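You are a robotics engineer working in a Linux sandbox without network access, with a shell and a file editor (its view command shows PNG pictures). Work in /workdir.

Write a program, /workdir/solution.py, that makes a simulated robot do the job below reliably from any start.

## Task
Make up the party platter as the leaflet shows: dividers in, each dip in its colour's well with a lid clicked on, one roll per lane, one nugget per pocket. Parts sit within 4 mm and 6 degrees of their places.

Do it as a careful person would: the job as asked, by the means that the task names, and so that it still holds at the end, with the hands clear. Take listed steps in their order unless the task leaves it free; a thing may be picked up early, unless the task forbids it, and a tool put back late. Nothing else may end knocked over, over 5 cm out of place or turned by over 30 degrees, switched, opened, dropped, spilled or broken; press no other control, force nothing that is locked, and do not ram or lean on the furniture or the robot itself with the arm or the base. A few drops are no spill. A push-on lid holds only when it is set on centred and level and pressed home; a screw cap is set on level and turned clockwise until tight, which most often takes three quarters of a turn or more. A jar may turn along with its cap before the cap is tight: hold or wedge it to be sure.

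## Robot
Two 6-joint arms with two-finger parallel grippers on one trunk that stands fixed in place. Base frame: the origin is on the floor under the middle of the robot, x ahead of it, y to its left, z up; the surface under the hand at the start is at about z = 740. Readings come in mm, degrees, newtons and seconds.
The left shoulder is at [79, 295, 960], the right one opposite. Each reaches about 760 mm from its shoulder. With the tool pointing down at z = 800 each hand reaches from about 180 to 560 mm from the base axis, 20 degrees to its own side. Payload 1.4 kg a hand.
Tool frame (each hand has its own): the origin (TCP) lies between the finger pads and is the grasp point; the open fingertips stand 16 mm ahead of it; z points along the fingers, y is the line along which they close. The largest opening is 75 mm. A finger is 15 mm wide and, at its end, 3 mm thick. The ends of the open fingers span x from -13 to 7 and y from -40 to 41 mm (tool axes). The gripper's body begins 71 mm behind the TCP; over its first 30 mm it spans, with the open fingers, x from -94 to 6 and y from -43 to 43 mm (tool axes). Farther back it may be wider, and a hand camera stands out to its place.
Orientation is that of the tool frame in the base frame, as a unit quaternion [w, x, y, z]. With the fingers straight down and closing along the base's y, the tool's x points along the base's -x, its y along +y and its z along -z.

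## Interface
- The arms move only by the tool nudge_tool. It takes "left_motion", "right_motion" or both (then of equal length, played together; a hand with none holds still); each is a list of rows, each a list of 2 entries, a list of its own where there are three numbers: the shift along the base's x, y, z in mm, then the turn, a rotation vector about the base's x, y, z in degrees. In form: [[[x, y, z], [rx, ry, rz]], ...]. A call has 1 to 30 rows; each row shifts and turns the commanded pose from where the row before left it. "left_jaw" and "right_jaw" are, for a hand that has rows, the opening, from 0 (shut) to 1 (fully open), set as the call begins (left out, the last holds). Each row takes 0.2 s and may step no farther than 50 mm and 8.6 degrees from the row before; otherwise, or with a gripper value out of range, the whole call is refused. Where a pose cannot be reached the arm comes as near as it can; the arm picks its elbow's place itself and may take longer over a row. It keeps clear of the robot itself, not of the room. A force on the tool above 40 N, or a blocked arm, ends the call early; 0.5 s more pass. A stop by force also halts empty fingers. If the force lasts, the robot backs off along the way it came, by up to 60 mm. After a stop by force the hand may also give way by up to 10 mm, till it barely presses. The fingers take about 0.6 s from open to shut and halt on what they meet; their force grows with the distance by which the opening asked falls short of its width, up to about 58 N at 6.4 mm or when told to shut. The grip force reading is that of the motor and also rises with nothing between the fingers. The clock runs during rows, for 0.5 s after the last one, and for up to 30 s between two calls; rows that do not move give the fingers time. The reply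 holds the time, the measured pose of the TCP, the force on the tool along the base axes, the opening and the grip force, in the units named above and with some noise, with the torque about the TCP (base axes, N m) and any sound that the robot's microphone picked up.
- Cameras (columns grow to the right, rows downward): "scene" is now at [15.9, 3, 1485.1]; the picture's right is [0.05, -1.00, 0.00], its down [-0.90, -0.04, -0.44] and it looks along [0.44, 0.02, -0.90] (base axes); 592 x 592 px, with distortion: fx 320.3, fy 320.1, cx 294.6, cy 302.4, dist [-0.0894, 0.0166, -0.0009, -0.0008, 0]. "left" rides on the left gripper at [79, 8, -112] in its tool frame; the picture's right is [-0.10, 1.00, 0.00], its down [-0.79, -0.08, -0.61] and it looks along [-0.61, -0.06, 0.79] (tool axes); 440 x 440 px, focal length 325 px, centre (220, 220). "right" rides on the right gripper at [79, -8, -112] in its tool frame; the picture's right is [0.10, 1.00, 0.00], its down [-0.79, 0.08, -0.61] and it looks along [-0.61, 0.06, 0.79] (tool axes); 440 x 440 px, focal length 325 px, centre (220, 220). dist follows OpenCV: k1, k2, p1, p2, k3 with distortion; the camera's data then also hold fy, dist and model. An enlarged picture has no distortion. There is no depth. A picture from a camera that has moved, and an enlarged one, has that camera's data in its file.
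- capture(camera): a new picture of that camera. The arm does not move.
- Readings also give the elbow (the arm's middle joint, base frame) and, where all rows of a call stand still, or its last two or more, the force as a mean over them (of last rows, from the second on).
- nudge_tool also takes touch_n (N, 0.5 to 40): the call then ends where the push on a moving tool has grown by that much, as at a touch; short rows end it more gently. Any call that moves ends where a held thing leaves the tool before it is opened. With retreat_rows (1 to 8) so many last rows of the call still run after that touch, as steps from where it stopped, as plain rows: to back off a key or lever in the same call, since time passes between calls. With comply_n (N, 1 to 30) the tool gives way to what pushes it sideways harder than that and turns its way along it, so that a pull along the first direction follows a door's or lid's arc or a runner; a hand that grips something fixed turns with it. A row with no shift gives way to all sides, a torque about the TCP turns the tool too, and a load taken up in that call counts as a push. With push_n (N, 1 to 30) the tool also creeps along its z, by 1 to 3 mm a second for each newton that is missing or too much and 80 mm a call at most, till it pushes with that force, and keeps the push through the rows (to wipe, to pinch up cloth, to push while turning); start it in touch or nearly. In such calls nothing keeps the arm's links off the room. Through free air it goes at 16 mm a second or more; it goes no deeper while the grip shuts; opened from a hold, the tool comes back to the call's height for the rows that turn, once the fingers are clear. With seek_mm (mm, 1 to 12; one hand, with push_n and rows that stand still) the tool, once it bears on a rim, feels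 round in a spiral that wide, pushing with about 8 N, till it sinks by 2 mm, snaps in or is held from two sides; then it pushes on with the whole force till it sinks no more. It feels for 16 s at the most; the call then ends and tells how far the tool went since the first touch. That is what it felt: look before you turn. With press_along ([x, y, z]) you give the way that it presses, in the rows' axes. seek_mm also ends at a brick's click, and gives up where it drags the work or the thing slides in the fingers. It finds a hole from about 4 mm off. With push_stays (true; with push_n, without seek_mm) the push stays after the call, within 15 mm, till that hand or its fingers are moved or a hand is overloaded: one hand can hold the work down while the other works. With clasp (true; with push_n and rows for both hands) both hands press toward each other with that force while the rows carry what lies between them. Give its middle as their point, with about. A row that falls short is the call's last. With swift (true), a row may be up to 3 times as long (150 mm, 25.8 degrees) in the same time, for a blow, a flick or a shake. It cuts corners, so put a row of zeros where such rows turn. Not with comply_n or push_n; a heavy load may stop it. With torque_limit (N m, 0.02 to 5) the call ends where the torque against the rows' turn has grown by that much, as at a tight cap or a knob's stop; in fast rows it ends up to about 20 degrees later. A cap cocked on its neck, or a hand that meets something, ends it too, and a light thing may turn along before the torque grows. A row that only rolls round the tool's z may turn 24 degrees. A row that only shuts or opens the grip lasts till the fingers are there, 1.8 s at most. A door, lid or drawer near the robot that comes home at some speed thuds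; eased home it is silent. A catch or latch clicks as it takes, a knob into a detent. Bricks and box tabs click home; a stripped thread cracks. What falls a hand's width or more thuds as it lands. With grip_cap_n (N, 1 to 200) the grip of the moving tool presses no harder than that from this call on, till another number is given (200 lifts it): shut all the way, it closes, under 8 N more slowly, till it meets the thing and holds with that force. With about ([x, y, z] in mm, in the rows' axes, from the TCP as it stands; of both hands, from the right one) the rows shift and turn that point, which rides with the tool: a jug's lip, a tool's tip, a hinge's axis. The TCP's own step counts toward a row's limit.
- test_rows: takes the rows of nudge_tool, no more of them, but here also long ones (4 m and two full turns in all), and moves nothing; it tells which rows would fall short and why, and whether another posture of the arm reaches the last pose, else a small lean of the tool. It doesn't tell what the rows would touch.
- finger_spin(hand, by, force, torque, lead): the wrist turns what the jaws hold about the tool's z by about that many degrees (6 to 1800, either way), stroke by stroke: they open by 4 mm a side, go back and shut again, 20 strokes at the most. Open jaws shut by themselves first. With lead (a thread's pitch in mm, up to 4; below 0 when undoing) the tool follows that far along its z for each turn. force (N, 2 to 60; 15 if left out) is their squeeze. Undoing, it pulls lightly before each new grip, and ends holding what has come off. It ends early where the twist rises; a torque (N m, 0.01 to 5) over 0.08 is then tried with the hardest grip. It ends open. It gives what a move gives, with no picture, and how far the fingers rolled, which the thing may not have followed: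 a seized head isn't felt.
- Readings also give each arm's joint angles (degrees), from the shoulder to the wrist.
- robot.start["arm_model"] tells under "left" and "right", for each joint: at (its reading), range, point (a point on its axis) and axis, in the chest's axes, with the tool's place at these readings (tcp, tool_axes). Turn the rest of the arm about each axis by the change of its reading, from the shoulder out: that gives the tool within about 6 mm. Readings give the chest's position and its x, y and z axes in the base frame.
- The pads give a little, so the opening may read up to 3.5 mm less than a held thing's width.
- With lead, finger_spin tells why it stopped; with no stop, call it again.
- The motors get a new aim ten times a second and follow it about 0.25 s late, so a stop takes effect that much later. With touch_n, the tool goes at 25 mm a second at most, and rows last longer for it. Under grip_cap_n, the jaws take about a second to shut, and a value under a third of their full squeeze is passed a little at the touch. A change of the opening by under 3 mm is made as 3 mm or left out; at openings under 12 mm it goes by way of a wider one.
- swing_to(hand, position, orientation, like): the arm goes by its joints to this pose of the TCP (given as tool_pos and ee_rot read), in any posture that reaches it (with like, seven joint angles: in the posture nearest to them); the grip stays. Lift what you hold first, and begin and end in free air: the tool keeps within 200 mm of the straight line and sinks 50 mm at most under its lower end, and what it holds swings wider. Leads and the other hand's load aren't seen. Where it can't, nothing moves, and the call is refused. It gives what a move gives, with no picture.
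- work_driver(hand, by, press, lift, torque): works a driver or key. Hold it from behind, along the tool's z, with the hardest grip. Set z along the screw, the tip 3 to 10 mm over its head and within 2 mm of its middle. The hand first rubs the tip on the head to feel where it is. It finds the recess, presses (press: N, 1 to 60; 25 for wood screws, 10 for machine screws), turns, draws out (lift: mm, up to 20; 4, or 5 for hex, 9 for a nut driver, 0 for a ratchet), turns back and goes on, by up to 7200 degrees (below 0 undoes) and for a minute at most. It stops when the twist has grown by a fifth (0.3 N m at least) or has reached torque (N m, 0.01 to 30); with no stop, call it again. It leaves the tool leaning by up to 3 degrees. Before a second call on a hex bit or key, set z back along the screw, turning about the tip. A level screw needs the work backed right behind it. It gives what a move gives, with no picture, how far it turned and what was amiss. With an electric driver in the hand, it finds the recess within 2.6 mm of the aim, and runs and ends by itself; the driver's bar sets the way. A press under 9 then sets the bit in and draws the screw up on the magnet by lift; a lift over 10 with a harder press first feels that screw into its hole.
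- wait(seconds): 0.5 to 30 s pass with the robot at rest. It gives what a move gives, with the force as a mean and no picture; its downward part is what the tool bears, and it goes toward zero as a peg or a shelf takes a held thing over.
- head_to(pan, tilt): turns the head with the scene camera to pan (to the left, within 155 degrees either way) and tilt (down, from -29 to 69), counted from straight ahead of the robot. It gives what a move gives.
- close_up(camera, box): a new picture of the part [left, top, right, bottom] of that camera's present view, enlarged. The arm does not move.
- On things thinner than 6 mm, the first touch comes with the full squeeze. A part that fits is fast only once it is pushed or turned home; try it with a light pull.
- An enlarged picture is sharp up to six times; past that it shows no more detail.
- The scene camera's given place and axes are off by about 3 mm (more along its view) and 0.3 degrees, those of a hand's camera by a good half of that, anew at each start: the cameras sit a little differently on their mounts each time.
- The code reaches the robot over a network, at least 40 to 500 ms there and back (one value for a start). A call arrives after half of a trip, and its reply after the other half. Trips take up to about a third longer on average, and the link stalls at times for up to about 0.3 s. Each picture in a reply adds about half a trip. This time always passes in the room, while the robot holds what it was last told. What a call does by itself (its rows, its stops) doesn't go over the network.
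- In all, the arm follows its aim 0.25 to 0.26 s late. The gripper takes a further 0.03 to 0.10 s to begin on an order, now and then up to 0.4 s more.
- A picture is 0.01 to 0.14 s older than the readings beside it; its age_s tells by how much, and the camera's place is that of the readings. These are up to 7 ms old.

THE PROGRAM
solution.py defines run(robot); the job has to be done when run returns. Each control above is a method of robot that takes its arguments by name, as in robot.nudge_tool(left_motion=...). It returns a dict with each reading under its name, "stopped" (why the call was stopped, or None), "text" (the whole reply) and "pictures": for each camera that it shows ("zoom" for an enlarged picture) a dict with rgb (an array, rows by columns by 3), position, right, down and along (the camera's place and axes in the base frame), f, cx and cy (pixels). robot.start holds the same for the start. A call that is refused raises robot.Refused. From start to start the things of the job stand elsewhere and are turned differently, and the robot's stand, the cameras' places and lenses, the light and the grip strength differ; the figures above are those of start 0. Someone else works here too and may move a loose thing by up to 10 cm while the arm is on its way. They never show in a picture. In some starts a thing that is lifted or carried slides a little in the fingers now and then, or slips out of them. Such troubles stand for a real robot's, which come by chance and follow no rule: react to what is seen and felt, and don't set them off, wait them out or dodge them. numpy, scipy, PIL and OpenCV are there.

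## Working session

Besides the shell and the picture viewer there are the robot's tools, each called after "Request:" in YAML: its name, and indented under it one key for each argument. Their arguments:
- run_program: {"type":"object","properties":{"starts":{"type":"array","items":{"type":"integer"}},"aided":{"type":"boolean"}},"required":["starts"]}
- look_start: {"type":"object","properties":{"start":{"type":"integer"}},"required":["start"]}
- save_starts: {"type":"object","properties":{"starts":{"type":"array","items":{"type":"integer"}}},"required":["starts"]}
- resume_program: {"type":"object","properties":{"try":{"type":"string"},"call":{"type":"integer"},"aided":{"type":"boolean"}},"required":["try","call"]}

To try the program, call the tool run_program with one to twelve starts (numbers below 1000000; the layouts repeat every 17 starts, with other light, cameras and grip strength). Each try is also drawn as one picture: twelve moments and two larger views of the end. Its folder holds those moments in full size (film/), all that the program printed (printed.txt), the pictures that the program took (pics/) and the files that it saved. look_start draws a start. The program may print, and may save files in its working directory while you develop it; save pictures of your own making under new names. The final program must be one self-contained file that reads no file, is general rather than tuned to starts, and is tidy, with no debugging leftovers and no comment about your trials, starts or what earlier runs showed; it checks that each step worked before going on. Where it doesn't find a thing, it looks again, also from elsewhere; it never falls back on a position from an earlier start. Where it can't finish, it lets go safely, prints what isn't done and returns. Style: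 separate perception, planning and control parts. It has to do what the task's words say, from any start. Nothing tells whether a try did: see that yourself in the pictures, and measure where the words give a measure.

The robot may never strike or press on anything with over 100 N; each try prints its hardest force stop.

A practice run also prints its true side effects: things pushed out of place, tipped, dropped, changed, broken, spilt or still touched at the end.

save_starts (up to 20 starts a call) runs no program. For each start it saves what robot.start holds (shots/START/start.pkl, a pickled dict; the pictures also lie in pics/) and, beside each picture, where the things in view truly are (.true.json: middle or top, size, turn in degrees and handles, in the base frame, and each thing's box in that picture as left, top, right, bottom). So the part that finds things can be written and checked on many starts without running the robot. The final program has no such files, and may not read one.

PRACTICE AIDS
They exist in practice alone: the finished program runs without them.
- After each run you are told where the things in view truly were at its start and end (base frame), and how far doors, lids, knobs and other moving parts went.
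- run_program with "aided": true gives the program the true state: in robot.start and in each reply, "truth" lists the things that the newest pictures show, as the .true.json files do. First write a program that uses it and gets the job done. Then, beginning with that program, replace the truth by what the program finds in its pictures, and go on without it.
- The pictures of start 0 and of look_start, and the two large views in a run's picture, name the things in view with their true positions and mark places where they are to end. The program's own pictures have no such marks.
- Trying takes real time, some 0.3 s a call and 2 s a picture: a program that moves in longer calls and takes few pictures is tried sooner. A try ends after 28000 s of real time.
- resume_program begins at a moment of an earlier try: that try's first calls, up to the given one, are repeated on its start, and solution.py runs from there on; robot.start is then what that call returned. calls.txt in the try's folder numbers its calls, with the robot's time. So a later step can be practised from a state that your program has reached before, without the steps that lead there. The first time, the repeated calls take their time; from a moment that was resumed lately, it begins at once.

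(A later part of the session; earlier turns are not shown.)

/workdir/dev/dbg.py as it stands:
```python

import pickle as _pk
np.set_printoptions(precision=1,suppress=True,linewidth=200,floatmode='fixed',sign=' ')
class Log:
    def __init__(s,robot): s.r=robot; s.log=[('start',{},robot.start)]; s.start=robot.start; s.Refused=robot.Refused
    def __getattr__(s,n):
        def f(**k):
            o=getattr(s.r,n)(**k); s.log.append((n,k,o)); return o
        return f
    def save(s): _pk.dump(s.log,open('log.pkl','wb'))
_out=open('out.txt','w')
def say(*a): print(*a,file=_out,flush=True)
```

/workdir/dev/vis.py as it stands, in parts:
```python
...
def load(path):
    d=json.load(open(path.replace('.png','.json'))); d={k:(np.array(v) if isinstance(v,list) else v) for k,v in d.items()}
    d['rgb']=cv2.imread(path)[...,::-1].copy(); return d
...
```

```bash
cd /workdir && grep -v "^  down" runs/017_start7/out.txt | cut -c1-170 | grep -v "not to be seen\|  sight" | awk '/MOVE . roll/{f=1} f' | head -40; grep -c JAM runs/017_start*/out.txt
```

```text
#299 t700 MOVE l roll(349,343)->(564,50) c2.8 y0 t-20 l-6 a3 g28/43/33
  seen #304 [-1.1 -0.1 -0.1 -1.2  0.1 -0.2] (125, 125) ERR [-2.6 -2.3 -0.6] yaw 0 tilt 0
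  shut 25.0 3.3
  held #321 [-0.6 -0.9  0.5  0.2  3.7 -0.5] ('roll', 79, 82) platter (54, 54) ERR [-0.8 -0.3 -0.3] yaw 0 tilt 2
  held #329 [-0.2  0.1  0.4  0.0  1.1  1.1] ('roll', 79, 83) platter (46, 46) ERR [-0.3 -1.0 -0.1] yaw -1 tilt 5
  put #345 (120, 125) [ 1.5 -1.1 -0.3] [ 1.9  1.0] ERR [-1.1 -0.4 -0.8] yaw 1 tilt 0
#345 t809 MOVE l roll(464,343)->(523,50) c1.8 y0 t-10 l0 a1 g28/43/37
  seen #347 [ 1.1  1.3 -0.1 -1.1  0.1 -0.4] (123, 123) ERR [-1.2 -0.6 -0.6] yaw 0 tilt 0
#356 SETBACK the left arm was stopped: stopped in row 6 (left hand): the held thing left the tool; the commanded pose is now the measured one (123, 123)
#361 survey [2, 3, 3, 6, 6]
#361 t843 MOVE l roll(406,336)->(524,50) c2.6 y0 t-10 l0 a1 g28/43/33
  gone #363 [('roll', array([ 465.4,  343.2,  759.5]))]
  seen #364 [ 1.6  0.3 -0.2 -1.2 -0.0 -0.5] (123, 124) ERR [-1.0 -1.7 -0.7] yaw 0 tilt 0
  shut 24.6 3.4
  held #376 [-2.7 -1.1 -0.5  0.2  3.5  0.6] ('roll', 81, 85) platter (49, 49) ERR [ 0.4 -0.8  0.3] yaw -0 tilt 1
#392 SETBACK the roll is not where it was put (0, 0)
#495 t661 MOVE r nugget(291,208)->(553,-93) c3.1 y180 t30 l0 a0 g35/51/45
  gone #498 [('nugget', array([ 348.9,  215.6,  759.0]))]
  seen #499 [-1.1 -0.7  0.0 -0.2  0.2  0.7] (33, 67) ERR [-2.1 -1.7 -0.0] yaw 1 tilt 0
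  shut 33.5 9.3
#512 SETBACK the platter is not where it was (33, 67)
  held #513 [ 1.7  0.6  0.3  0.5 -1.0 -0.7] ('nugget', 21, 22) platter (73, 223) ERR [-2.0 -0.7  0.9] yaw 0 tilt 1
  held #519 [-1.3 -0.4  0.3 -1.7  0.1 -1.5] ('nugget', 35, 38) platter (97, 273) ERR [-0.4  1.0  2.0] yaw 3 tilt 14
  held #523 [-0.1 -0.1  0.4 -0.6  0.2  0.3] ('nugget', 35, 38) platter (98, 273) ERR [-0.4  0.9  1.7] yaw 3 tilt 14
  held #527 [-0.1 -0.0  0.4 -0.3  0.1  0.1] ('nugget', 34, 38) platter (98, 273) ERR [-0.2  0.7  1.3] yaw 3 tilt 14
  held #531 [-0.1  0.3  0.5 -0.1  0.1 -0.2] ('nugget', 35, 39) platter (98, 273) ERR [ 0.1  0.8  1.8] yaw 3 tilt 14
  held #535 [-0.2  0.1  0.4  0.1 -0.0 -0.0] ('nugget', 36, 40) platter (98, 273) ERR [ 0.4  0.6  1.5] yaw 3 tilt 14
  held #539 [-0.2  0.0  0.5 -0.0 -0.0  0.0] ('nugget', 36, 40) platter (98, 273) ERR [ 0.6  0.5  1.0] yaw 3 tilt 14
  held #543 [-0.1  0.0  0.4  0.0  0.0 -0.1] ('nugget', 36, 40) platter (98, 273) ERR [ 0.9 -0.7  0.6] yaw 3 tilt 14
  held #547 [-0.2  0.0  0.4  0.0 -0.1  0.1] ('nugget', 36, 41) platter (99, 273) ERR [ 1.1 -0.9  0.3] yaw 3 tilt 14
  held #551 [-0.2  0.0  0.4 -0.1  0.0 -0.0] ('nugget', 35, 39) platter (98, 273) ERR [ 1.4 -1.1 -0.0] yaw 3 tilt 14
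  held #555 [-0.1 -0.0  0.5 -0.1 -0.0  0.0] ('nugget', 36, 40) platter (98, 273) ERR [ 1.5 -1.3 -0.4] yaw 3 tilt 14
  held #559 [-0.2  0.2  0.4 -0.0  0.0 -0.0] ('nugget', 35, 39) platter (98, 273) ERR [ 1.9 -1.3 -0.8] yaw 3 tilt 14
  held #563 [-0.2  0.0  0.4 -0.0  0.0 -0.0] ('nugget', 35, 39) platter (98, 273) ERR [ 2.2 -1.5 -1.1] yaw 3 tilt 14
  held #567 [-0.2  0.0  0.4  0.0  0.1 -0.1] ('nugget', 35, 39) platter (98, 273) ERR [ 2.5 -1.7 -1.5] yaw 3 tilt 14
  held #571 [-0.2 -0.0  0.4 -0.2 -0.1  0.1] ('nugget', 36, 40) platter (98, 273) ERR [ 2.7 -1.9 -1.8] yaw 3 tilt 14
  held #575 [-0.2  0.0  0.3  0.1 -0.0 -0.1] ('nugget', 36, 41) platter (98, 273) ERR [ 2.9 -2.1 -2.0] yaw 3 tilt 14
  held #579 [-0.2 -0.0  0.3 -0.2 -0.0  0.2] ('nugget', 36, 41) platter (98, 273) ERR [ 3.1 -2.3 -2.3] yaw 3 tilt 14
  held #583 [-0.1  0.0  0.3 -0.2 -0.0  0.2] ('nugget', 36, 41) platter (99, 273) ERR [ 3.2 -2.4 -2.6] yaw 3 tilt 14
  held #587 [-0.2  0.0  0.3 -0.0  0.0 -0.0] ('nugget', 36, 41) platter (98, 273) ERR [ 3.4 -2.5 -2.8] yaw 3 tilt 14
runs/017_start7/out.txt:2
runs/017_start8/out.txt:21
```

```bash
cd /workdir && cat > dev/l.py <<'EOF'
import sys,pickle,glob,numpy as np
log=pickle.load(open(glob.glob('/workdir/runs/%s*'%sys.argv[1])[0]+'/log.pkl','rb'))
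for n in range(int(sys.argv[2]),int(sys.argv[3])+1):
    c,k,o=log[n]; h='left' if 'left_motion' in k else 'right'
    tr=[(t['centre'],t['yaw'],t['tilt']) for t in o.get('truth',[]) if len(sys.argv)>4 and sys.argv[4] in t['name']][:3]
    if c=='nudge_tool': print(n,h[0],len(k[h+'_motion']),{a:(round(b,2) if isinstance(b,float) else b) for a,b in k.items() if 'motion' not in a},o['t'],o[h+'_tool_pos'],o[h+'_contact_force'],o[h+'_finger_gap'],o[h+'_finger_force'],o.get('heard') or '',(o['stopped'] or '')[:70],tr or '')
    else: print(n,c,k.get('camera'),tr or '')
EOF
python3 dev/l.py 017_start7 374 392 "party platter"; python3 dev/l.py 017_start7 355 356;  python3 dev/l.py 017_start8 412 413; python3 dev/l.py 017_start8 450 451; python3 dev/l.py 017_start8 487 488;  python3 dev/l.py 015 1012 1014
```

```text
374 l 12 {} 873.9 [414.4, 342.4, 827.4] [-0.5, -0.2, -1.1] 24.6 3.5   [([463.0, -53.0, 755.0], -91.0, 0)]
375 l 23 {} 879.4 [525.6, 53.8, 824.2] [-2.2, 0.8, -0.3] 24.6 3.3   [([463.0, -53.0, 755.0], -91.0, 0)]
376 capture left [([463.0, -53.0, 755.0], -91.0, 0)]
377 l 8 {} 882.3 [527.6, 54.3, 797.0] [-2.0, 0.9, 0.1] 24.6 3.2   [([463.0, -53.0, 755.0], -91.0, 0)]
378 l 8 {} 884.6 [524.3, 53.4, 788.4] [0.5, -0.8, 0.8] 24.6 3.3   [([463.0, -53.0, 755.0], -91.0, 0)]
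379 l 4 {} 886.2 [527.6, 51.6, 786.6] [-2.1, 0.1, 0.6] 24.6 3.5   [([463.0, -53.0, 755.0], -91.0, 0)]
380 l 7 {} 888.4 [524.6, 54.2, 780.8] [10.7, -3.9, -2.8] 24.6 3.6   [([463.0, -53.0, 755.0], -91.0, 0)]
381 l 5 {} 890.2 [529.3, 51.7, 788.0] [1.5, -0.5, -0.9] 24.6 3.6   [([463.0, -53.0, 755.0], -91.0, 0)]
382 l 5 {} 892.0 [522.8, 53.7, 789.3] [-0.3, -0.7, -0.5] 24.6 3.5   [([463.0, -53.0, 755.0], -91.0, 0)]
383 l 4 {} 893.5 [526.7, 52.4, 788.5] [3.4, -0.1, -0.5] 24.6 3.0   [([463.0, -53.0, 755.0], -91.0, 0)]
384 l 5 {} 895.3 [527.0, 53.1, 789.5] [3.7, -2.0, -0.7] 24.6 3.5   [([463.0, -53.0, 755.0], -91.0, 0)]
385 l 6 {} 897.3 [524.1, 52.6, 781.2] [-1.9, 0.3, -0.7] 24.6 3.5   [([463.0, -53.0, 755.0], -91.0, 0)]
386 l 6 {} 899.2 [526.2, 52.4, 782.0] [1.8, -0.9, -1.2] 24.6 3.6   [([463.0, -53.0, 755.0], -91.0, 0)]
387 l 5 {} 901.0 [526.0, 52.4, 780.1] [1.9, -0.3, 0.0] 24.6 3.1   [([463.0, -53.0, 755.0], -91.0, 0)]
388 l 5 {} 902.8 [527.6, 52.4, 777.0] [0.4, 0.2, 0.2] 24.6 3.1   [([463.0, -53.0, 755.0], -91.0, 0)]
389 l 5 {} 904.6 [526.1, 51.9, 771.6] [1.1, -0.1, 0.1] 24.6 3.3   [([463.0, -53.0, 755.0], -91.0, 0)]
390 l 3 {'grip_cap_n': 200, 'left_jaw': 0.45} 910.8 [526.5, 51.5, 771.3] [3.5, -0.1, 0.4] 27.7 0.1   [([463.0, -53.0, 755.0], -91.0, 0)]
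391 l 17 {} 915.0 [524.8, 56.1, 796.6] [-0.5, -0.8, -7.9] 27.7 0.1   [([462.0, -50.0, 770.0], -91.0, 5)]
392 capture left [([462.0, -50.0, 770.0], -91.0, 5)]
355 l 4 {} 831.4 [471.1, 350.0, 776.4] [-1.4, 0.1, 0.7] 42.9 0.1   
356 l 6 {'grip_cap_n': 4.5, 'left_jaw': 0.32} 834.5 [473.1, 349.4, 776.6] [0.1, -0.2, -0.6] 23.8 0.4  stopped in row 6 (left hand): the held thing left the tool; the comman 
412 l 4 {} 883.2 [369.3, 405.8, 775.6] [-0.6, -0.4, 0.9] 43.5 0.1   
413 l 6 {'grip_cap_n': 4.5, 'left_jaw': 0.32} 885.7 [368.5, 405.7, 775.2] [0.2, 0.0, 0.7] 22.4 6.9  stopped in row 4 (left hand): the held thing left the tool; the comman 
450 l 4 {} 982.7 [252.3, 408.0, 777.3] [0.2, 0.9, 0.7] 42.0 0.0   
451 l 6 {'grip_cap_n': 4.5, 'left_jaw': 0.32} 984.7 [251.4, 407.9, 776.5] [-0.4, 0.1, 0.4] 23.1 5.6  stopped in row 4 (left hand): the held thing left the tool; the comman 
487 l 4 {} 1079.9 [303.7, 415.5, 774.2] [0.0, 0.1, 1.4] 42.0 0.1   
488 l 6 {'grip_cap_n': 4.5, 'left_jaw': 0.32} 1081.9 [304.0, 415.3, 773.5] [1.0, 0.1, 1.1] 23.3 5.2  stopped in row 4 (left hand): the held thing left the tool; the comman 
1012 l 3 {} 1521.2 [420.0, 149.8, 778.5] [-1.5, -0.9, 1.3] 36.7 0.0   
1013 l 6 {'grip_cap_n': 4.5, 'left_jaw': 0.0} 1524.1 [418.9, 150.3, 777.6] [-3.3, 1.8, 6.2] 18.7 17.4   
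1014 l 3 {'grip_cap_n': 200, 'left_jaw': 0.49} 1525.3 [419.0, 150.1, 777.9] [0.0, -0.1, -0.1] 37.2 0.0   
```

View /workdir/runs/017_start7/film.png

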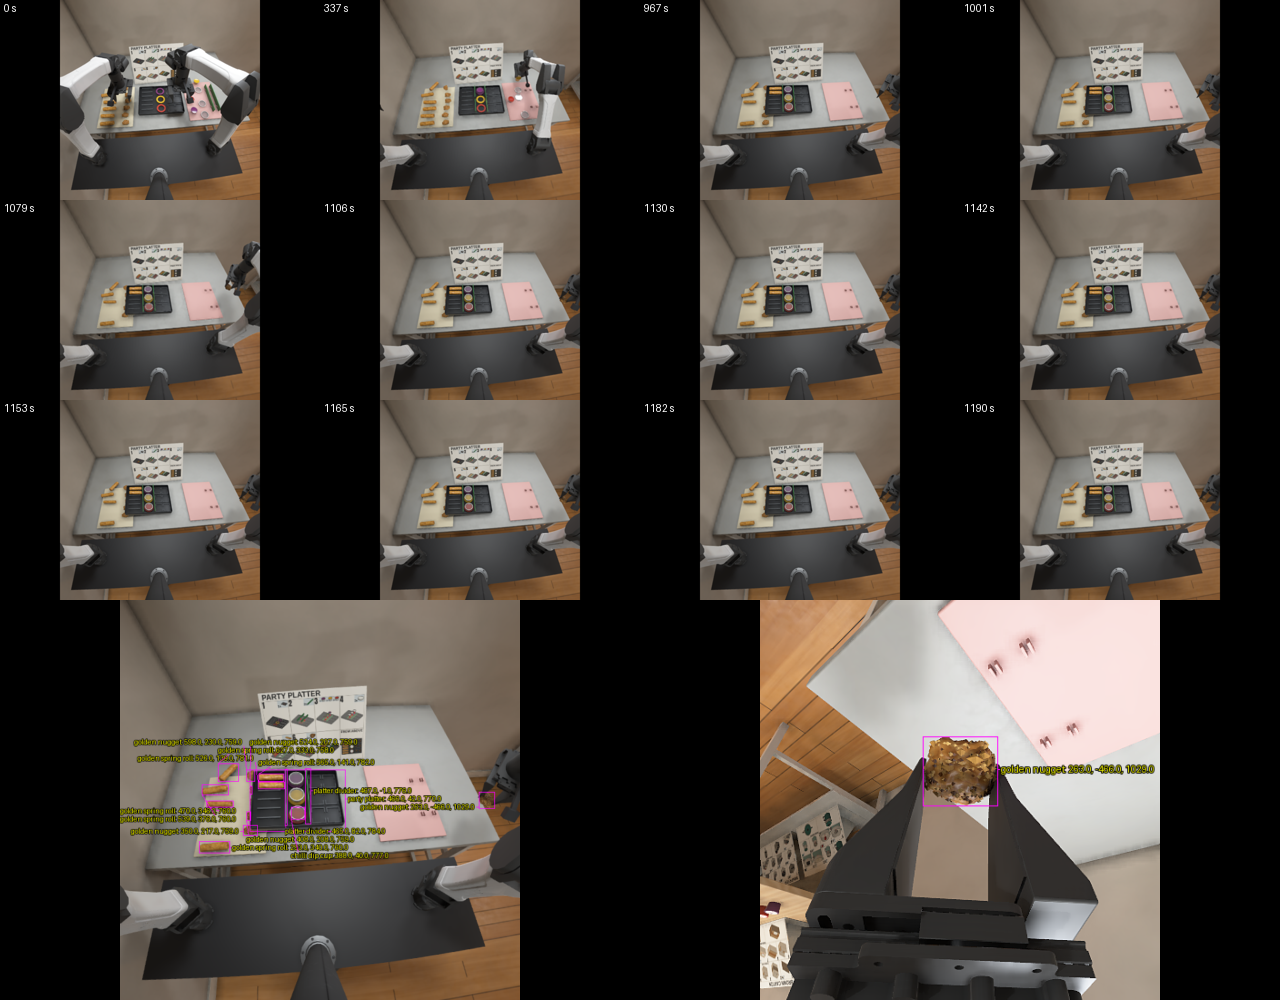

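```bash
cd /workdir && wc -l src/* && cat build.sh && cat src/10_* src/20_* src/30_*
```

```text
  141 src/10_geometry.py
  115 src/20_robot.py
  111 src/30_parts.py
  257 src/40_views.py
  156 src/50_platter.py
  134 src/55_sight.py
   31 src/57_furniture.py
  206 src/60_table.py
   43 src/65_cameras.py
  144 src/70_room.py
  192 src/75_moves.py
  109 src/80_arm.py
  196 src/85_handling.py
  182 src/90_job.py
 2017 total
#!/bin/bash
# build.sh -> lib.py (all of src) ; build.sh dev/x.py -> solution.py = lib + dev/dbg.py + x ; build.sh final -> solution.py = lib
cd /workdir; cat src/*.py > lib.py
if [ "$1" = final ]; then cp lib.py solution.py; elif [ -n "$1" ]; then cat lib.py dev/dbg.py "$@" > solution.py; fi
"""Makes up the party platter: dividers, dips, lids, rolls and nuggets, in the leaflet's order.

Lengths are in mm and angles in degrees. A pose is a 4 x 4 matrix; a small change of a pose is six
numbers, a shift and a rotation vector along the base's axes, about the pose's own origin. Most
functions of a pose also take a stack of poses.
"""
import copy
import itertools
from dataclasses import dataclass, replace

import cv2
import numpy as np
from scipy.optimize import linprog

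# ======================================================================================
# Geometry
# ======================================================================================

UP = np.array([0.0, 0.0, 1.0])
DEG = np.pi / 180


def rot(vector):
    return cv2.Rodrigues(np.asarray(vector, float) * DEG)[0]


def rotvec(R):
    return cv2.Rodrigues(np.ascontiguousarray(R))[0].ravel() / DEG


def about_axis(axis, angle):
    angle = np.asarray(angle, float) * DEG
    i, j = (axis + 1) % 3, (axis + 2) % 3
    R = np.zeros(angle.shape + (3, 3))
    R[..., axis, axis] = 1
    R[..., i, i] = R[..., j, j] = np.cos(angle)
    R[..., j, i], R[..., i, j] = np.sin(angle), -np.sin(angle)
    return R


def rx(angle):
    return about_axis(0, angle)


def ry(angle):
    return about_axis(1, angle)


def rz(angle):
    return about_axis(2, angle)


def frame(position=(0, 0, 0), R=np.eye(3)):
    T = np.zeros(np.broadcast_shapes(np.shape(position)[:-1], R.shape[:-2]) + (4, 4))
    T[..., :3, :3], T[..., :3, 3], T[..., 3, 3] = R, position, 1
    return T


def inverse(T):
    return frame(-T[:3, :3].T @ T[:3, 3], T[:3, :3].T)


def apply(T, points):
    points = np.asarray(points, float) @ np.swapaxes(T[..., :3, :3], -1, -2)
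    return points + (T[:3, 3] if T.ndim == 2 else T[..., None, :3, 3])


def shifted(T, shift):
    return frame(T[..., :3, 3] + shift, T[..., :3, :3])


def changed(T, change):
    return frame(T[:3, 3] + change[:3], rot(change[3:]) @ T[:3, :3])


def difference(A, B):
    """The change that takes pose B to pose A."""
    return np.r_[A[:3, 3] - B[:3, 3], rotvec(A[:3, :3] @ B[:3, :3].T)]


def lever(arm):
    """Turns a change about one point into the same change about a point `arm` farther on."""
    A = np.eye(6)
    A[:3, 3:] = np.cross(np.eye(3), arm).T * DEG
    return A


def norm(v):
    return float(np.linalg.norm(v))


def unit(v):
    return v / np.maximum(np.linalg.norm(v, axis=-1, keepdims=True), 1e-9)


def wrap(angle, period=360.0):
    return (angle + period / 2) % period - period / 2


def heading(T):
    return float(np.arctan2(T[1, 0], T[0, 0]) / DEG)


def slant(T):
    return float(np.arccos(np.clip(T[2, 2], -1, 1)) / DEG)


def circle(count):
    a = np.arange(count) * 2 * np.pi / count
    return np.c_[np.cos(a), np.sin(a), 0 * a]


def box(low, high):
    return np.array(list(itertools.product(*zip(low, high))), float)


def block(half):
    return box(-np.asarray(half), half)


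def combinations(*choices):
    """Every way to take one of each list, as one array for each list."""
    return np.array(list(itertools.product(*choices)), float).T


def surface(low, high, step):
    """Points on the faces of a box."""
    axes = [np.linspace(a, b, int((b - a) / step) + 2) for a, b in zip(low, high)]
    points = combinations(*axes).T
    return points[((points == low) | (points == high)).any(1)]


def ramp(value, start, end):
    return np.clip((value - start) / (end - start), 0, 1)


def from_quaternion(q):
    v = np.asarray(q[1:], float)
    return rot(unit(v) * 2 * np.arctan2(norm(v), q[0]) / DEG)


# ======================================================================================
# The robot's build
# ======================================================================================

SIDE = {"left": -1, "right": 1}
JOINT_LOW = np.array([-148.0, -88, 32, -87, 4, -116])
JOINT_HIGH = np.array([173.0, 118, 170, 87, 176, 116])
UPPER_ARM, FOREARM, WRIST_LINK = 264.0, np.array([-60.0, 0, 245]), 74.0
WRIST_TO_TCP = np.array([44.0, 0, 166.25])
FULL_GAP = 75.0
FINGER_TIP = 16.0

# A finger as the hand's camera sees it; y counts outward from the pad.
FINGER_OUTLINE = np.array([[5.5, 0.6, 15.6], [8.8, 1.7, 11.3], [8.5, 4.4, -4.6], [8.3, 12.8, -29.7],
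                           [9.4, 22, -53], [8.2, 24, -64.8], [-60, 3, -70], [-41.2, 2, -25.2],
                           [-15.5, 0.7, 2.4], [-6.8, 0.8, 14]])
PLATE_LOW, PLATE_HIGH = np.array([-110.0, -430, 796]), np.array([160.0, 430, 857])   # the arms stand on it


def shoulder(hand):
    return np.array([60.0, -300.0 * SIDE[hand], 960.0])


def pointing(yaw=0.0, tilt=0.0, lean=0.0):
    """Fingers down, tilted away from the camera's side and leaning along the closing line."""
    return rz(yaw) @ rx(lean) @ ry(180 - tilt)


def camera_mount(hand):
    s = -SIDE[hand]
    axes = np.array([[-0.0975 * s, 0.9952, 0], [-0.7872, -0.077 * s, -0.6119], [-0.609, -0.0598 * s, 0.7909]])
    return frame([79, 7.7 * s, -112.5], rot(rotvec(axes.T)))


def chain(hand, q):
    """The joints' origins from the shoulder to the wrist, and the tool's pose."""
    s, q = SIDE[hand], np.moveaxis(q, -1, 0)
    R = rz(s * q[0])
    points = [shoulder(hand) + R @ [20, 0, 0]]
    for angle, link in zip(q[1:4], (UPPER_ARM * UP, FOREARM, WRIST_LINK * UP)):
        R = R @ ry(angle)
        points.append(points[-1] + R @ link)
    R = R @ rx(s * (q[4] - 90)) @ rz(s * q[5])
    return np.array(points), frame(points[-1] + R @ WRIST_TO_TCP, R)


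def forward(hand, q):
    return chain(hand, q)[1]


def solve_joints(hand, T):
    """Joint angles for one tool pose or a stack of them; NaN where the arm is too short."""
    s = SIDE[hand]
    R = T[..., :3, :3]
    w = T[..., :3, 3] - R @ WRIST_TO_TCP - shoulder(hand)
    azimuth = np.arctan2(w[..., 1], w[..., 0])
    c, n = np.cos(azimuth)[..., None], np.sin(azimuth)[..., None]
    ahead, across = c * R[..., 0, :] + n * R[..., 1, :], c * R[..., 1, :] - n * R[..., 0, :]
    pitch = np.arctan2(ahead[..., 2], R[..., 2, 2]) % (2 * np.pi)
    r = np.hypot(w[..., 0], w[..., 1]) - 20 - WRIST_LINK * np.sin(pitch)
    z = w[..., 2] - WRIST_LINK * np.cos(pitch)
    length = norm(FOREARM)
    cosine = (r * r + z * z - UPPER_ARM ** 2 - length ** 2) / (2 * UPPER_ARM * length)
    bend = np.arccos(np.where(abs(cosine) <= 1, cosine, np.nan))
    q2 = np.arctan2(r, z) - np.arctan2(length * np.sin(bend), UPPER_ARM + length * np.cos(bend))
    q3 = bend + np.arctan2(-FOREARM[0], FOREARM[2])
    q5 = np.pi / 2 - s * np.arcsin(np.clip(across[..., 2], -1, 1))
    q6 = s * np.arctan2(across[..., 0], across[..., 1])
    return np.stack([s * azimuth, q2, q3, pitch - q2 - q3, q5, q6], -1) / DEG


def droop(hand, q):
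    """How far the hand's weight bends each joint beyond its reading."""
    points, tool = chain(hand, q)
    weight_at = points[-1] + tool[:3, :3] @ [5, 0, 55]
    levers = (weight_at - points[:3]) @ rz(SIDE[hand] * q[0])[:, 0]
    return np.r_[0, levers * [0.0017, -0.0023, 0.0097] + [-0.14, 0.89, -0.17], 0, 0]


class ArmModel:
    """Links an arm's readings to its true pose, given its twelve errors.

    These are an offset on each joint, a shift of the arm as a whole and a shift of its camera.
    The readings are trimmed so that the joints' offsets do not move the tool straight ahead of
    the shoulder.
    """
    DOUBT = [0.3] * 3 + [2.1] * 3 + [0.7] * 3 + [1.4] * 3

    def __init__(self, hand, errors):
        self.hand, self.offsets = hand, errors[:6]
        ahead = frame(shoulder(hand) + [340, 0, -160], pointing())
        trim = ahead[:3, 3] - forward(hand, solve_joints(hand, ahead) + self.offsets)[:3, 3]
        root = shoulder(hand) + trim + errors[6:9] + [0.1, 0.5 * SIDE[hand], -2.9]
        self.base = frame(root, ry(-1.0)) @ frame(-shoulder(hand))
        self.mount = shifted(camera_mount(hand), errors[9:])

    def true_pose(self, read):
        q = solve_joints(self.hand, read) + self.offsets
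        return self.base @ forward(self.hand, q + droop(self.hand, q))

    def rough_pose(self, q):
        return self.base @ forward(self.hand, q + self.offsets)

    def rough_joints(self, true):
        """The readings at a true pose, but for the droop."""
        return solve_joints(self.hand, inverse(self.base) @ true) - self.offsets

    def joints(self, true):
        q = self.rough_joints(true)
        if np.isnan(q).any():
            return q
        bent = q + self.offsets
        return q - droop(self.hand, bent - droop(self.hand, bent))


# ======================================================================================
# The platter and its parts
# ======================================================================================

TABLE = 740.0
BOARD, BOARD_HALF = 8.0, np.array([172.5, 128.0])
LEAFLET = np.array([(x, y, z) for y in (-210, 210) for x, z in ((0, 0), (150, 262), (190, 0))], float)

# The platter's frame lies on the table under its middle, with y toward the lanes.
PLATTER_HALF = np.array([125.1, 170.0])
FLOOR, RIB_TOP, RING_TOP, RIM_TOP = 6.0, 11.2, 16.4, 26.6
RING_INNER, RING_OUTER = 22.45, 33.95
WELLS = [(x, 0.0) for x in (78.0, 0.0, -78.0)]
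SLOTS = [(0.0, 42.4), (0.0, -42.4)]
LANE_PITCH, RIB_SPAN = 39.45, (62.2, 149.5)
LANES = [(k * LANE_PITCH, 106.0) for k in (2.5, 1.5, 0.5, -0.5, -1.5, -2.5)]
POCKETS = [(x, y) for y in (-136.0, -78.0) for x in (78.0, 0.0, -78.0)]
POCKET_HALF = np.array([31.5, 24.5])


def platter_relief(points):
    """The platter's height at points of its own frame."""
    x, y = points[..., 0], points[..., 1]
    rim = outside_box(points, PLATTER_HALF)
    low_walls = (abs(wrap(x, LANE_PITCH)) < 1.7) & (y > RIB_SPAN[0]) & (y < RIB_SPAN[1])
    high_walls = abs(abs(y) - SLOTS[0][1]) < 6
    for pocket in POCKETS:
        low_walls |= abs(outside_box(points[..., :2] - pocket, POCKET_HALF)) < 1.7
    for well in WELLS:
        high_walls |= abs(np.hypot(x - well[0], y - well[1]) - (RING_INNER + RING_OUTER) / 2) < 6
    return np.select([rim > 0, rim > -3.2, high_walls, low_walls], [0, RIM_TOP, RING_TOP, RIB_TOP], FLOOR)


@dataclass(frozen=True, eq=False)
class Kind:
    """A sort of part. Its frame lies in its middle, with x along its length and z up."""
    name: str
    count: int
    half: np.ndarray
    hull: np.ndarray
    sole: tuple                # half the length and half the width of what it stands on
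    grip_force: float
    entry: float               # how high above its place it meets the place's walls
    round: bool = False
    food: bool = False
    give: float = 0.0          # by how much a soft one is squeezed in place of a full closing


def lathe(*rings):
    return np.vstack([circle(16) * radius + UP * z for radius, z in rings])


def roll_hull():
    section = circle(16)[:, :2]
    section = section / (abs(section) ** 2.4).sum(1, keepdims=True) ** (1 / 2.4) * [14.2, 11.4]
    return np.vstack([np.c_[np.full(16, x), section * size]
                      for x, size in ((-49.8, 0.75), (-45.3, 1), (45.3, 1), (49.8, 0.75))])


NUGGET_HULL = np.array([
    [4, 0, 11], [-5.5, 3.5, 11], [1, -7, 10.5], [6.5, 6, 9.5], [-12.5, -1.5, 10.5], [12, -5.5, 10],
    [-4, 10, 8.5], [15, 4, 7.5], [7.5, -12.5, 8], [6, 12.5, 6], [-16, -7, 6], [0, -16, 5], [16.5, 11, 3],
    [-21, 1, 3.5], [18, -14.5, 3.5], [-2, 18, 3], [-18, -15, -0.5], [5, -17.5, 3.5], [10.5, 15.5, 2],
    [24.5, -8, 2], [-10.5, 16, 0.5], [21.5, 12, -2], [-23, 2.5, -1.5], [5, 18, 0], [-21.5, -12.5, -2],
    [-24, -0.5, -1], [23.5, -11, -4.5], [-4.5, 17.5, -4.5], [-16, -15, -6.5], [23.5, 6.5, -5.5],
    [5.5, -17.5, -5], [-23, -6.5, -7], [24, -8.5, -7], [-7.5, 16, -8], [-3.5, -15.5, -8.5], [21.5, 14, -8],
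    [-23.5, 3, -7], [15, -15, -7], [16, -6.5, -9], [-7, -12, -11], [-13, 3.5, -10], [3, 8, -10.5],
    [7, -1, -11], [-2.5, 2.5, -11]])

DIVIDER = Kind("divider", 2, np.array([120, 2, 19.0]), block([120, 2, 19]), (120, 2), 45, 21)
CUP = Kind("dip", 3, np.array([25.5, 25.5, 16]), lathe((20, -16), (25.5, 16)), (20, 20), 10, 10.5, round=True)
LID = Kind("lid", 3, np.array([28.7, 28.7, 4.4]), lathe((28.7, -4.4), (28.7, 4.4)), (28, 28), 10, 6, round=True)
ROLL = Kind("roll", 6, np.array([50.3, 14.3, 11.5]), roll_hull(), (47, 5), 4.5, 9, food=True, give=4.5)
NUGGET = Kind("nugget", 6, np.array([24.3, 17.8, 11]), NUGGET_HULL, (15, 11), 4.5, 7, food=True)
SAUCE_RADIUS, SAUCE_LEVEL = 23.3, 11.0
LID_INNER, LID_OVERLAP = 26.1, 6.0
CLIP_RAIL = box((-110, -8, -19), (110, 8, -6))     # holds the clips in which a divider stands at first

LEAFLET_STEPS = [(DIVIDER, SLOTS), (CUP, WELLS), (LID, WELLS), (ROLL, LANES), (NUGGET, POCKETS)]


@dataclass(eq=False)
class Part:
    kind: Kind
    pose: np.ndarray
    hue: float = 0.0           # of a dip's sauce

    @property
    def centre(self):
        return self.pose[:3, 3]

    @property
    def corners(self):
        return apply(self.pose, self.kind.hull)


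@dataclass(eq=False)
class Place:
    """Where the leaflet wants a part, in the platter's frame."""
    kind: Kind
    pose: np.ndarray
    hue: float = 0.0           # of a well's ring
    clicked: bool = False      # of the lid at this place
    tries: int = 0

    @classmethod
    def at(cls, kind, spot):
        foot = FLOOR + (2 * CUP.half[2] - LID_OVERLAP if kind is LID else 0)
        return cls(kind, frame((*spot, foot + kind.half[2]), rz(90 if kind is ROLL else 0)))
```

```bash
cd /workdir && cat src/75_* src/80_*
```

```text
# ======================================================================================
# Planning: grips and moves
# ======================================================================================

class Grips:
    """The ways to hold a kind of part: tool poses in the part's frame, with a cost and a width each.

    The tool's axis passes through the part at a level above its middle and some way along it,
    and the fingertips reach a depth beyond that point.
    """

    def __init__(self, kind, levels, depths, yaws, tilts, leans=(0,), alongs=(0,), best_tilt=0):
        yaw, tilt, lean, along, level, depth = combinations(yaws, tilts, leans, alongs, levels, depths)
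        R = pointing(yaw, tilt, lean)
        self.tools = frame(np.c_[along, 0 * along, level] + R[:, :, 2] * (depth - FINGER_TIP)[:, None], R)
        self.widths = np.ptp(R[:, :, 1] @ kind.hull.T, axis=1)
        skew = 0 if kind.round else abs(wrap(yaw, 180))
        self.costs = (((tilt - best_tilt) / 25) ** 2 + (lean / 11) ** 2 + (along / (0.35 * kind.half[0])) ** 2
                      + 3 * (1 - depth / depths[0]) ** 2 + level - levels[0] + np.minimum(skew / 12, 4))


ALL_ROUND = range(0, 360, 15)
GRIPS = {
    DIVIDER: Grips(DIVIDER, (9,), (10, 6), (0, 180), range(-20, 41, 5), alongs=range(-60, 61, 15), best_tilt=15),
    CUP: Grips(CUP, (13,), (11, 8), ALL_ROUND, range(-20, 46, 5)),
    LID: Grips(LID, (1.5,), (4, 3, 2), ALL_ROUND, range(-20, 36, 5)),
    ROLL: Grips(ROLL, (0,), (7, 5, 3, 1), (0, 180), range(-30, 41, 10), range(-42, 43, 6), range(-30, 31, 15)),
    NUGGET: Grips(NUGGET, (0, 3), (7, 5, 3, 0, -3), ALL_ROUND, (*range(-30, 31, 10), 36, 42, 46, 49, 52),
                  (-20, -14, -7, 0, 7, 14, 20)),
}

# Each: how much wider than the part the fingers open, the margin around them, and what that costs.
PICK_OPENINGS = ((15, 4, 0.0), (9, 2, 0.7), (5.5, 1, 2.5))
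RELEASE_OPENINGS = ((9, 3, 0.0), (5.5, 2, 0.3), (5, 1, 1.5))


@dataclass
class Move:
    """One pick and place."""
    part: Part
    hand: str
    choice: int                # of the kind's grips
    pick_gap: float
    release_gap: float
    goal: np.ndarray           # where the part is let go
    cost: float
    place: Place = None        # none for a stop on the way

    @property
    def grip(self):
        return GRIPS[self.part.kind].tools[self.choice]

    @property
    def width(self):
        return GRIPS[self.part.kind].widths[self.choice]


def rate_grips(model, room, kind, pose, chosen, openings):
    """For some of a kind's grips: what it costs to use each on a part at a pose, and how wide to open."""
    grips, foot = GRIPS[kind], apply(pose, kind.hull)[:, 2].min()
    tools, widths = pose @ grips.tools[chosen], grips.widths[chosen]
    if not len(chosen):
        return widths, widths
    above = hovering(tools, foot)
    between = [shifted(tools, (above - tools)[:, :3, 3] * share) for share in (0.3, 0.6)]
    effort = strain(model, tools, widths.max() + 6)
    for stop in (above, *between):
        able = np.isfinite(effort)
        effort[able] = np.maximum(effort[able], strain(model, stop[able], widths.max() + 6))
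    costs, gaps = np.full(len(tools), np.inf), np.zeros(len(tools))
    for width, (wider, margin, price) in itertools.product(np.unique(widths.round()), openings):
        left = np.flatnonzero(np.isfinite(effort) & np.isinf(costs) & (widths.round() == width))
        gap = min(max(width + wider, 14), FULL_GAP)
        for stop in (tools, *between):
            left = left[room.clearance(stop[left], hand_points(width, gap), margin) > (1.2 if margin > 1 else 0)]
        costs[left], gaps[left] = effort[left] + price, gap
    return costs, gaps


class Planner:
    """Chooses the next move toward filling some places."""
    EASY, RELAY = 5.0, 2.0
    TIERS = 0, 1, 2.5, 5, 8, 12, np.inf

    def __init__(self, table, setbacks=0):
        self.table, self.setbacks = table, setbacks
        self.models = {hand: table.calibration.arm(hand) for hand in SIDE}
        self.rooms, self.known_picks = {}, {}

    def room(self, part):
        if part not in self.rooms:
            self.rooms[part] = Room(self.table, without=part)
        return self.rooms[part]

    def picks(self, part, pose, hand, tier):
        """The grips of one range of cost that take a part at a pose, with their costs and openings."""
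        key = part, pose.tobytes(), hand, tier
        if key not in self.known_picks:
            own = GRIPS[part.kind].costs
            own = own + np.random.default_rng(self.setbacks).random(len(own)) * min(0.5 * self.setbacks, 4)
            chosen = np.flatnonzero((own >= tier[0]) & (own < tier[1]))
            costs, gaps = rate_grips(self.models[hand], self.room(part), part.kind, pose, chosen, PICK_OPENINGS)
            self.known_picks[key] = chosen, costs + own[chosen], gaps
        return self.known_picks[key]

    def direct(self, part, start, goal, limit=np.inf):
        """The best single move that takes a part from one pose to another for less than a limit."""
        kind, room, best = part.kind, self.room(part), None
        for tier, (hand, model) in itertools.product(zip(self.TIERS, self.TIERS[1:]), self.models.items()):
            if tier[0] >= limit:
                break
            chosen, pick_costs, pick_gaps = self.picks(part, start, hand, tier)
            for turn, drop in itertools.product(range(0, 360, 30 if kind.round else 180), (0, 1.5, 3) if kind.food else (0,)):
                able = np.flatnonzero(pick_costs < limit)
                end = shifted(goal @ frame(R=rz(turn)), UP * drop)
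                costs, gaps = rate_grips(model, room, kind, end, chosen[able], RELEASE_OPENINGS)
                costs += pick_costs[able] + 0.3 * drop + abs(wrap(heading(end) - heading(start))) / 200
                if costs.min(initial=np.inf) < limit:
                    k, limit = costs.argmin(), costs.min()
                    best = Move(part, hand, chosen[able[k]], pick_gaps[able[k]], gaps[k], end, limit)
        return best

    def stops(self, part):
        """Free, level spots on the boards where a part can be put down on its way, the handiest first."""
        table, kind, room = self.table, part.kind, self.room(part)
        x, y, yaw = combinations(range(250, 480, 25), range(-450, 460, 25), (0, 90))
        spots = frame(np.c_[x, y, 0 * x + TABLE + BOARD + kind.half[2]], table.platter[:3, :3] @ rz(yaw))
        under = apply(spots, surface(-kind.half * [1, 1, 0], kind.half * [1, 1, 0], 8))
        level = (room.height(under, 14) < TABLE + BOARD + 1) & (room.height(under, 0) > TABLE + BOARD - 1)
        spots = spots[level.all(1) & (np.linalg.norm(spots[:, :3, 3] - part.centre, axis=1) > 30)]
        order = np.linalg.norm(spots[:, :2, 3] - (330, np.sign(part.centre[1]) * 230), axis=1).argsort()
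        return list(spots[order[:15:3]]) if kind is not DIVIDER else []

    def relay(self, part, place, limit):
        """The first of several moves that take a part to a place, with the cost of them all."""
        table, goal, best = self.table, self.table.goal(place), None
        pockets = [table.goal(other) for other in table.places_of(part.kind)
                   if part.kind is NUGGET and other is not place and not table.blocker(other)]
        for stop in pockets + self.stops(part):
            first = self.direct(part, part.pose, stop, limit - self.RELAY)
            if first:
                second = self.direct(part, stop, goal, limit - self.RELAY - first.cost)
                first.cost += self.RELAY + (second.cost if second else 40 + norm(stop[:3, 3] - goal[:3, 3]) / 50)
                if first.cost < limit:
                    best, limit = first, first.cost
        return best

    def aside(self, part):
        return next(filter(None, (self.direct(part, part.pose, stop) for stop in self.stops(part))), None)

    def fill(self, place):
        table, best = self.table, None
        blocker = table.blocker(place)
        if blocker and not table.suits(blocker, place):
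            return self.aside(blocker)
        kept = [table.occupant(other) for other in table.places[:table.places.index(place)]]
        parts = [blocker] if blocker else [part for part in table.parts if table.suits(part, place) and part not in kept]
        for part in sorted(parts, key=table.settled):
            if not (best and table.settled(part) and best.cost < self.EASY):
                best = self.direct(part, part.pose, table.goal(place), best.cost if best else np.inf) or best
        if best:
            best.place = place
        for part in parts if not best or best.cost > self.EASY else ():
            best = self.relay(part, place, best.cost if best else np.inf) or best
        return best

    def still_reachable(self, move, goal):
        """Whether a move's grip can put its part down at a pose."""
        room = self.room(move.part)
        return np.isfinite(rate_grips(self.models[move.hand], room, move.part.kind, goal, [move.choice], RELEASE_OPENINGS)[0][0])

    def still_possible(self, move):
        """Whether a move's grip suits its part as now seen; sets the opening anew."""
        part = move.part
        (cost,), (gap,) = rate_grips(self.models[move.hand], self.room(part), part.kind, part.pose, [move.choice], PICK_OPENINGS)
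        move.pick_gap = gap
        return np.isfinite(cost)

    def press(self, lid):
        """The hand and the tool pose that put shut fingertips on the middle of a lid."""
        R = pointing(*combinations(ALL_ROUND, range(-20, 36, 5)))
        lowest = np.c_[np.clip(-R[:, 2, 0] * 30, -4, 5), 0 * R[:, 2, 0], 0 * R[:, 2, 0] + FINGER_TIP]
        tools = frame(lid.centre + UP * LID.half[2] - (R @ lowest[..., None])[..., 0], R)
        costs = {hand: strain(model, tools, 0) + strain(model, hovering(tools, lid.centre[2]), 0) + 10 * (1 + R[:, 2, 2])
                 for hand, model in self.models.items()}
        hand = min(costs, key=lambda hand: costs[hand].min())
        return hand, tools[costs[hand].argmin()]

    def next_move(self, places):
        return next(filter(None, map(self.fill, places)), None)


# ======================================================================================
# Control: one arm
# ======================================================================================

class Setback(Exception):
    """A step did not go as planned; the job looks again and tries anew."""


class Arm:
    """Moves one arm to true poses, making up for its errors and for the friction in its joints."""
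    STILL = [[0.0, 0.0, 0.0], [0.0, 0.0, 0.0]]
    FRICTION = np.array([0.17, 0.3, 0.25, 0.17, 0.2, 0.2])     # how far a joint's aim leads it while it turns
    JAMMED = 3.5

    def __init__(self, robot, hand, calibration):
        self.robot, self.hand, self.calibration = robot, hand, calibration
        self.reply, self.lead, self.heard = robot.start, np.zeros(6), ""

    @property
    def model(self):
        return self.calibration.arm(self.hand)

    @property
    def read_pose(self):
        return frame(self.reply[self.hand + "_tool_pos"], from_quaternion(self.reply[self.hand + "_ee_rot"]))

    @property
    def joints(self):
        return solve_joints(self.hand, self.read_pose)

    @property
    def pose(self):
        return self.model.true_pose(self.read_pose)

    @property
    def gap(self):
        return float(self.reply[self.hand + "_finger_gap"])

    def call(self, rows, **options):
        self.reply = self.robot.nudge_tool(**{self.hand + "_motion": rows}, **options)
        self.heard += str(self.reply.get("heard") or "")

    def send(self, rows, gap=None, **options):
        if gap is not None:
            options[self.hand + "_jaw"] = float(np.clip(gap / FULL_GAP, 0, 1))
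        for first in range(0, len(rows), 30):
            self.call(rows[first:first + 30], **options)
            if self.reply["stopped"] or "out of reach" in self.reply["text"]:
                self.lead = np.zeros(6)
                raise Setback(f"the {self.hand} arm was stopped: {self.reply['stopped'] or 'out of reach'}")

    def follow(self, path, speed, gap=None, rest=2):
        """Takes the arm through a list of joint angles, at most `speed` mm in a row, and lets it come to rest."""
        if np.isnan(path).any():
            raise Setback(f"the {self.hand} arm does not reach")
        q = self.joints
        aims = [q + self.lead]
        for target in path:
            self.lead = self.lead + ramp(abs(target - q), 0.03, 0.15) * (self.FRICTION * np.sign(target - q) - self.lead)
            aims += [q + self.lead] * (len(aims) == 1 and len(path) > 1) + [target + self.lead]
            q = target
        poses = [forward(self.hand, aims[0])]
        for a, b in zip(aims, aims[1:]):
            shift, turn = np.linalg.norm(difference(forward(self.hand, b), poses[-1]).reshape(2, 3), axis=1)
            count = int(max(shift, turn * 3, turn * speed / 7, abs(b - a)[2] * 7) / speed) + 1
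            poses += list(forward(self.hand, np.linspace(a, b, count + 1)[1:]))
        rows = [difference(b, a).reshape(2, 3).tolist() for a, b in zip(poses, poses[1:])]
        self.send(rows + [self.STILL] * rest, gap)

    def line_to(self, goal):
        """The joint angles along a straight line to a pose."""
        model, here = self.model, self.pose
        way = difference(goal, here)
        count = int(max(norm(way[:3]) / 6, norm(way[3:]) / 2)) + 1
        return np.array([model.joints(changed(here, way * k / count)) for k in range(1, count + 1)])

    def glide(self, goal, speed=7.0, rest=2):
        self.follow(self.line_to(goal), speed, rest=rest)

    def above(self, goal, way=UP):
        return float((self.pose - goal)[:3, 3] @ way)

    def come_down(self, goal, way, entry, points, tolerance):
        """Comes down on a pose in stages, each of which makes up for the miss of the one before.

        It passes the height `entry` only once some points of the tool are in line within a tolerance,
        and it stops where the tool is held up. Tells whether it got there.
        """
        for height in (14, 8, 4.5, 2.5, 1.5, 12, 7, 4, 2.5, 1.5):
            self.glide(shifted(goal, way * (entry + height)), 7 if height > 10 else 2.5)
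            off = np.cross(apply(self.pose, points) - apply(goal, points), way)
            if height < 3 and np.linalg.norm(off, axis=1).max() < tolerance:
                break
        for height in np.linspace(entry, 0, int(entry / 6) + 3)[1:]:
            self.glide(shifted(goal, way * height), 2.5)
            if self.above(goal, way) > height + self.JAMMED:
                return False
        return True

    def set_gap(self, gap, force=200):
        self.send([self.STILL] * (6 if gap < self.gap else 3), gap, grip_cap_n=force)

    def push_down(self, force, **options):
        self.call([self.STILL] * 10, push_n=force, press_along=[0, 0, -1], **options)
        self.lead = np.zeros(6)

    def feel_in(self):
        """Feels round for the opening on whose rim the load stands."""
        self.push_down(9, seek_mm=3.5)
```

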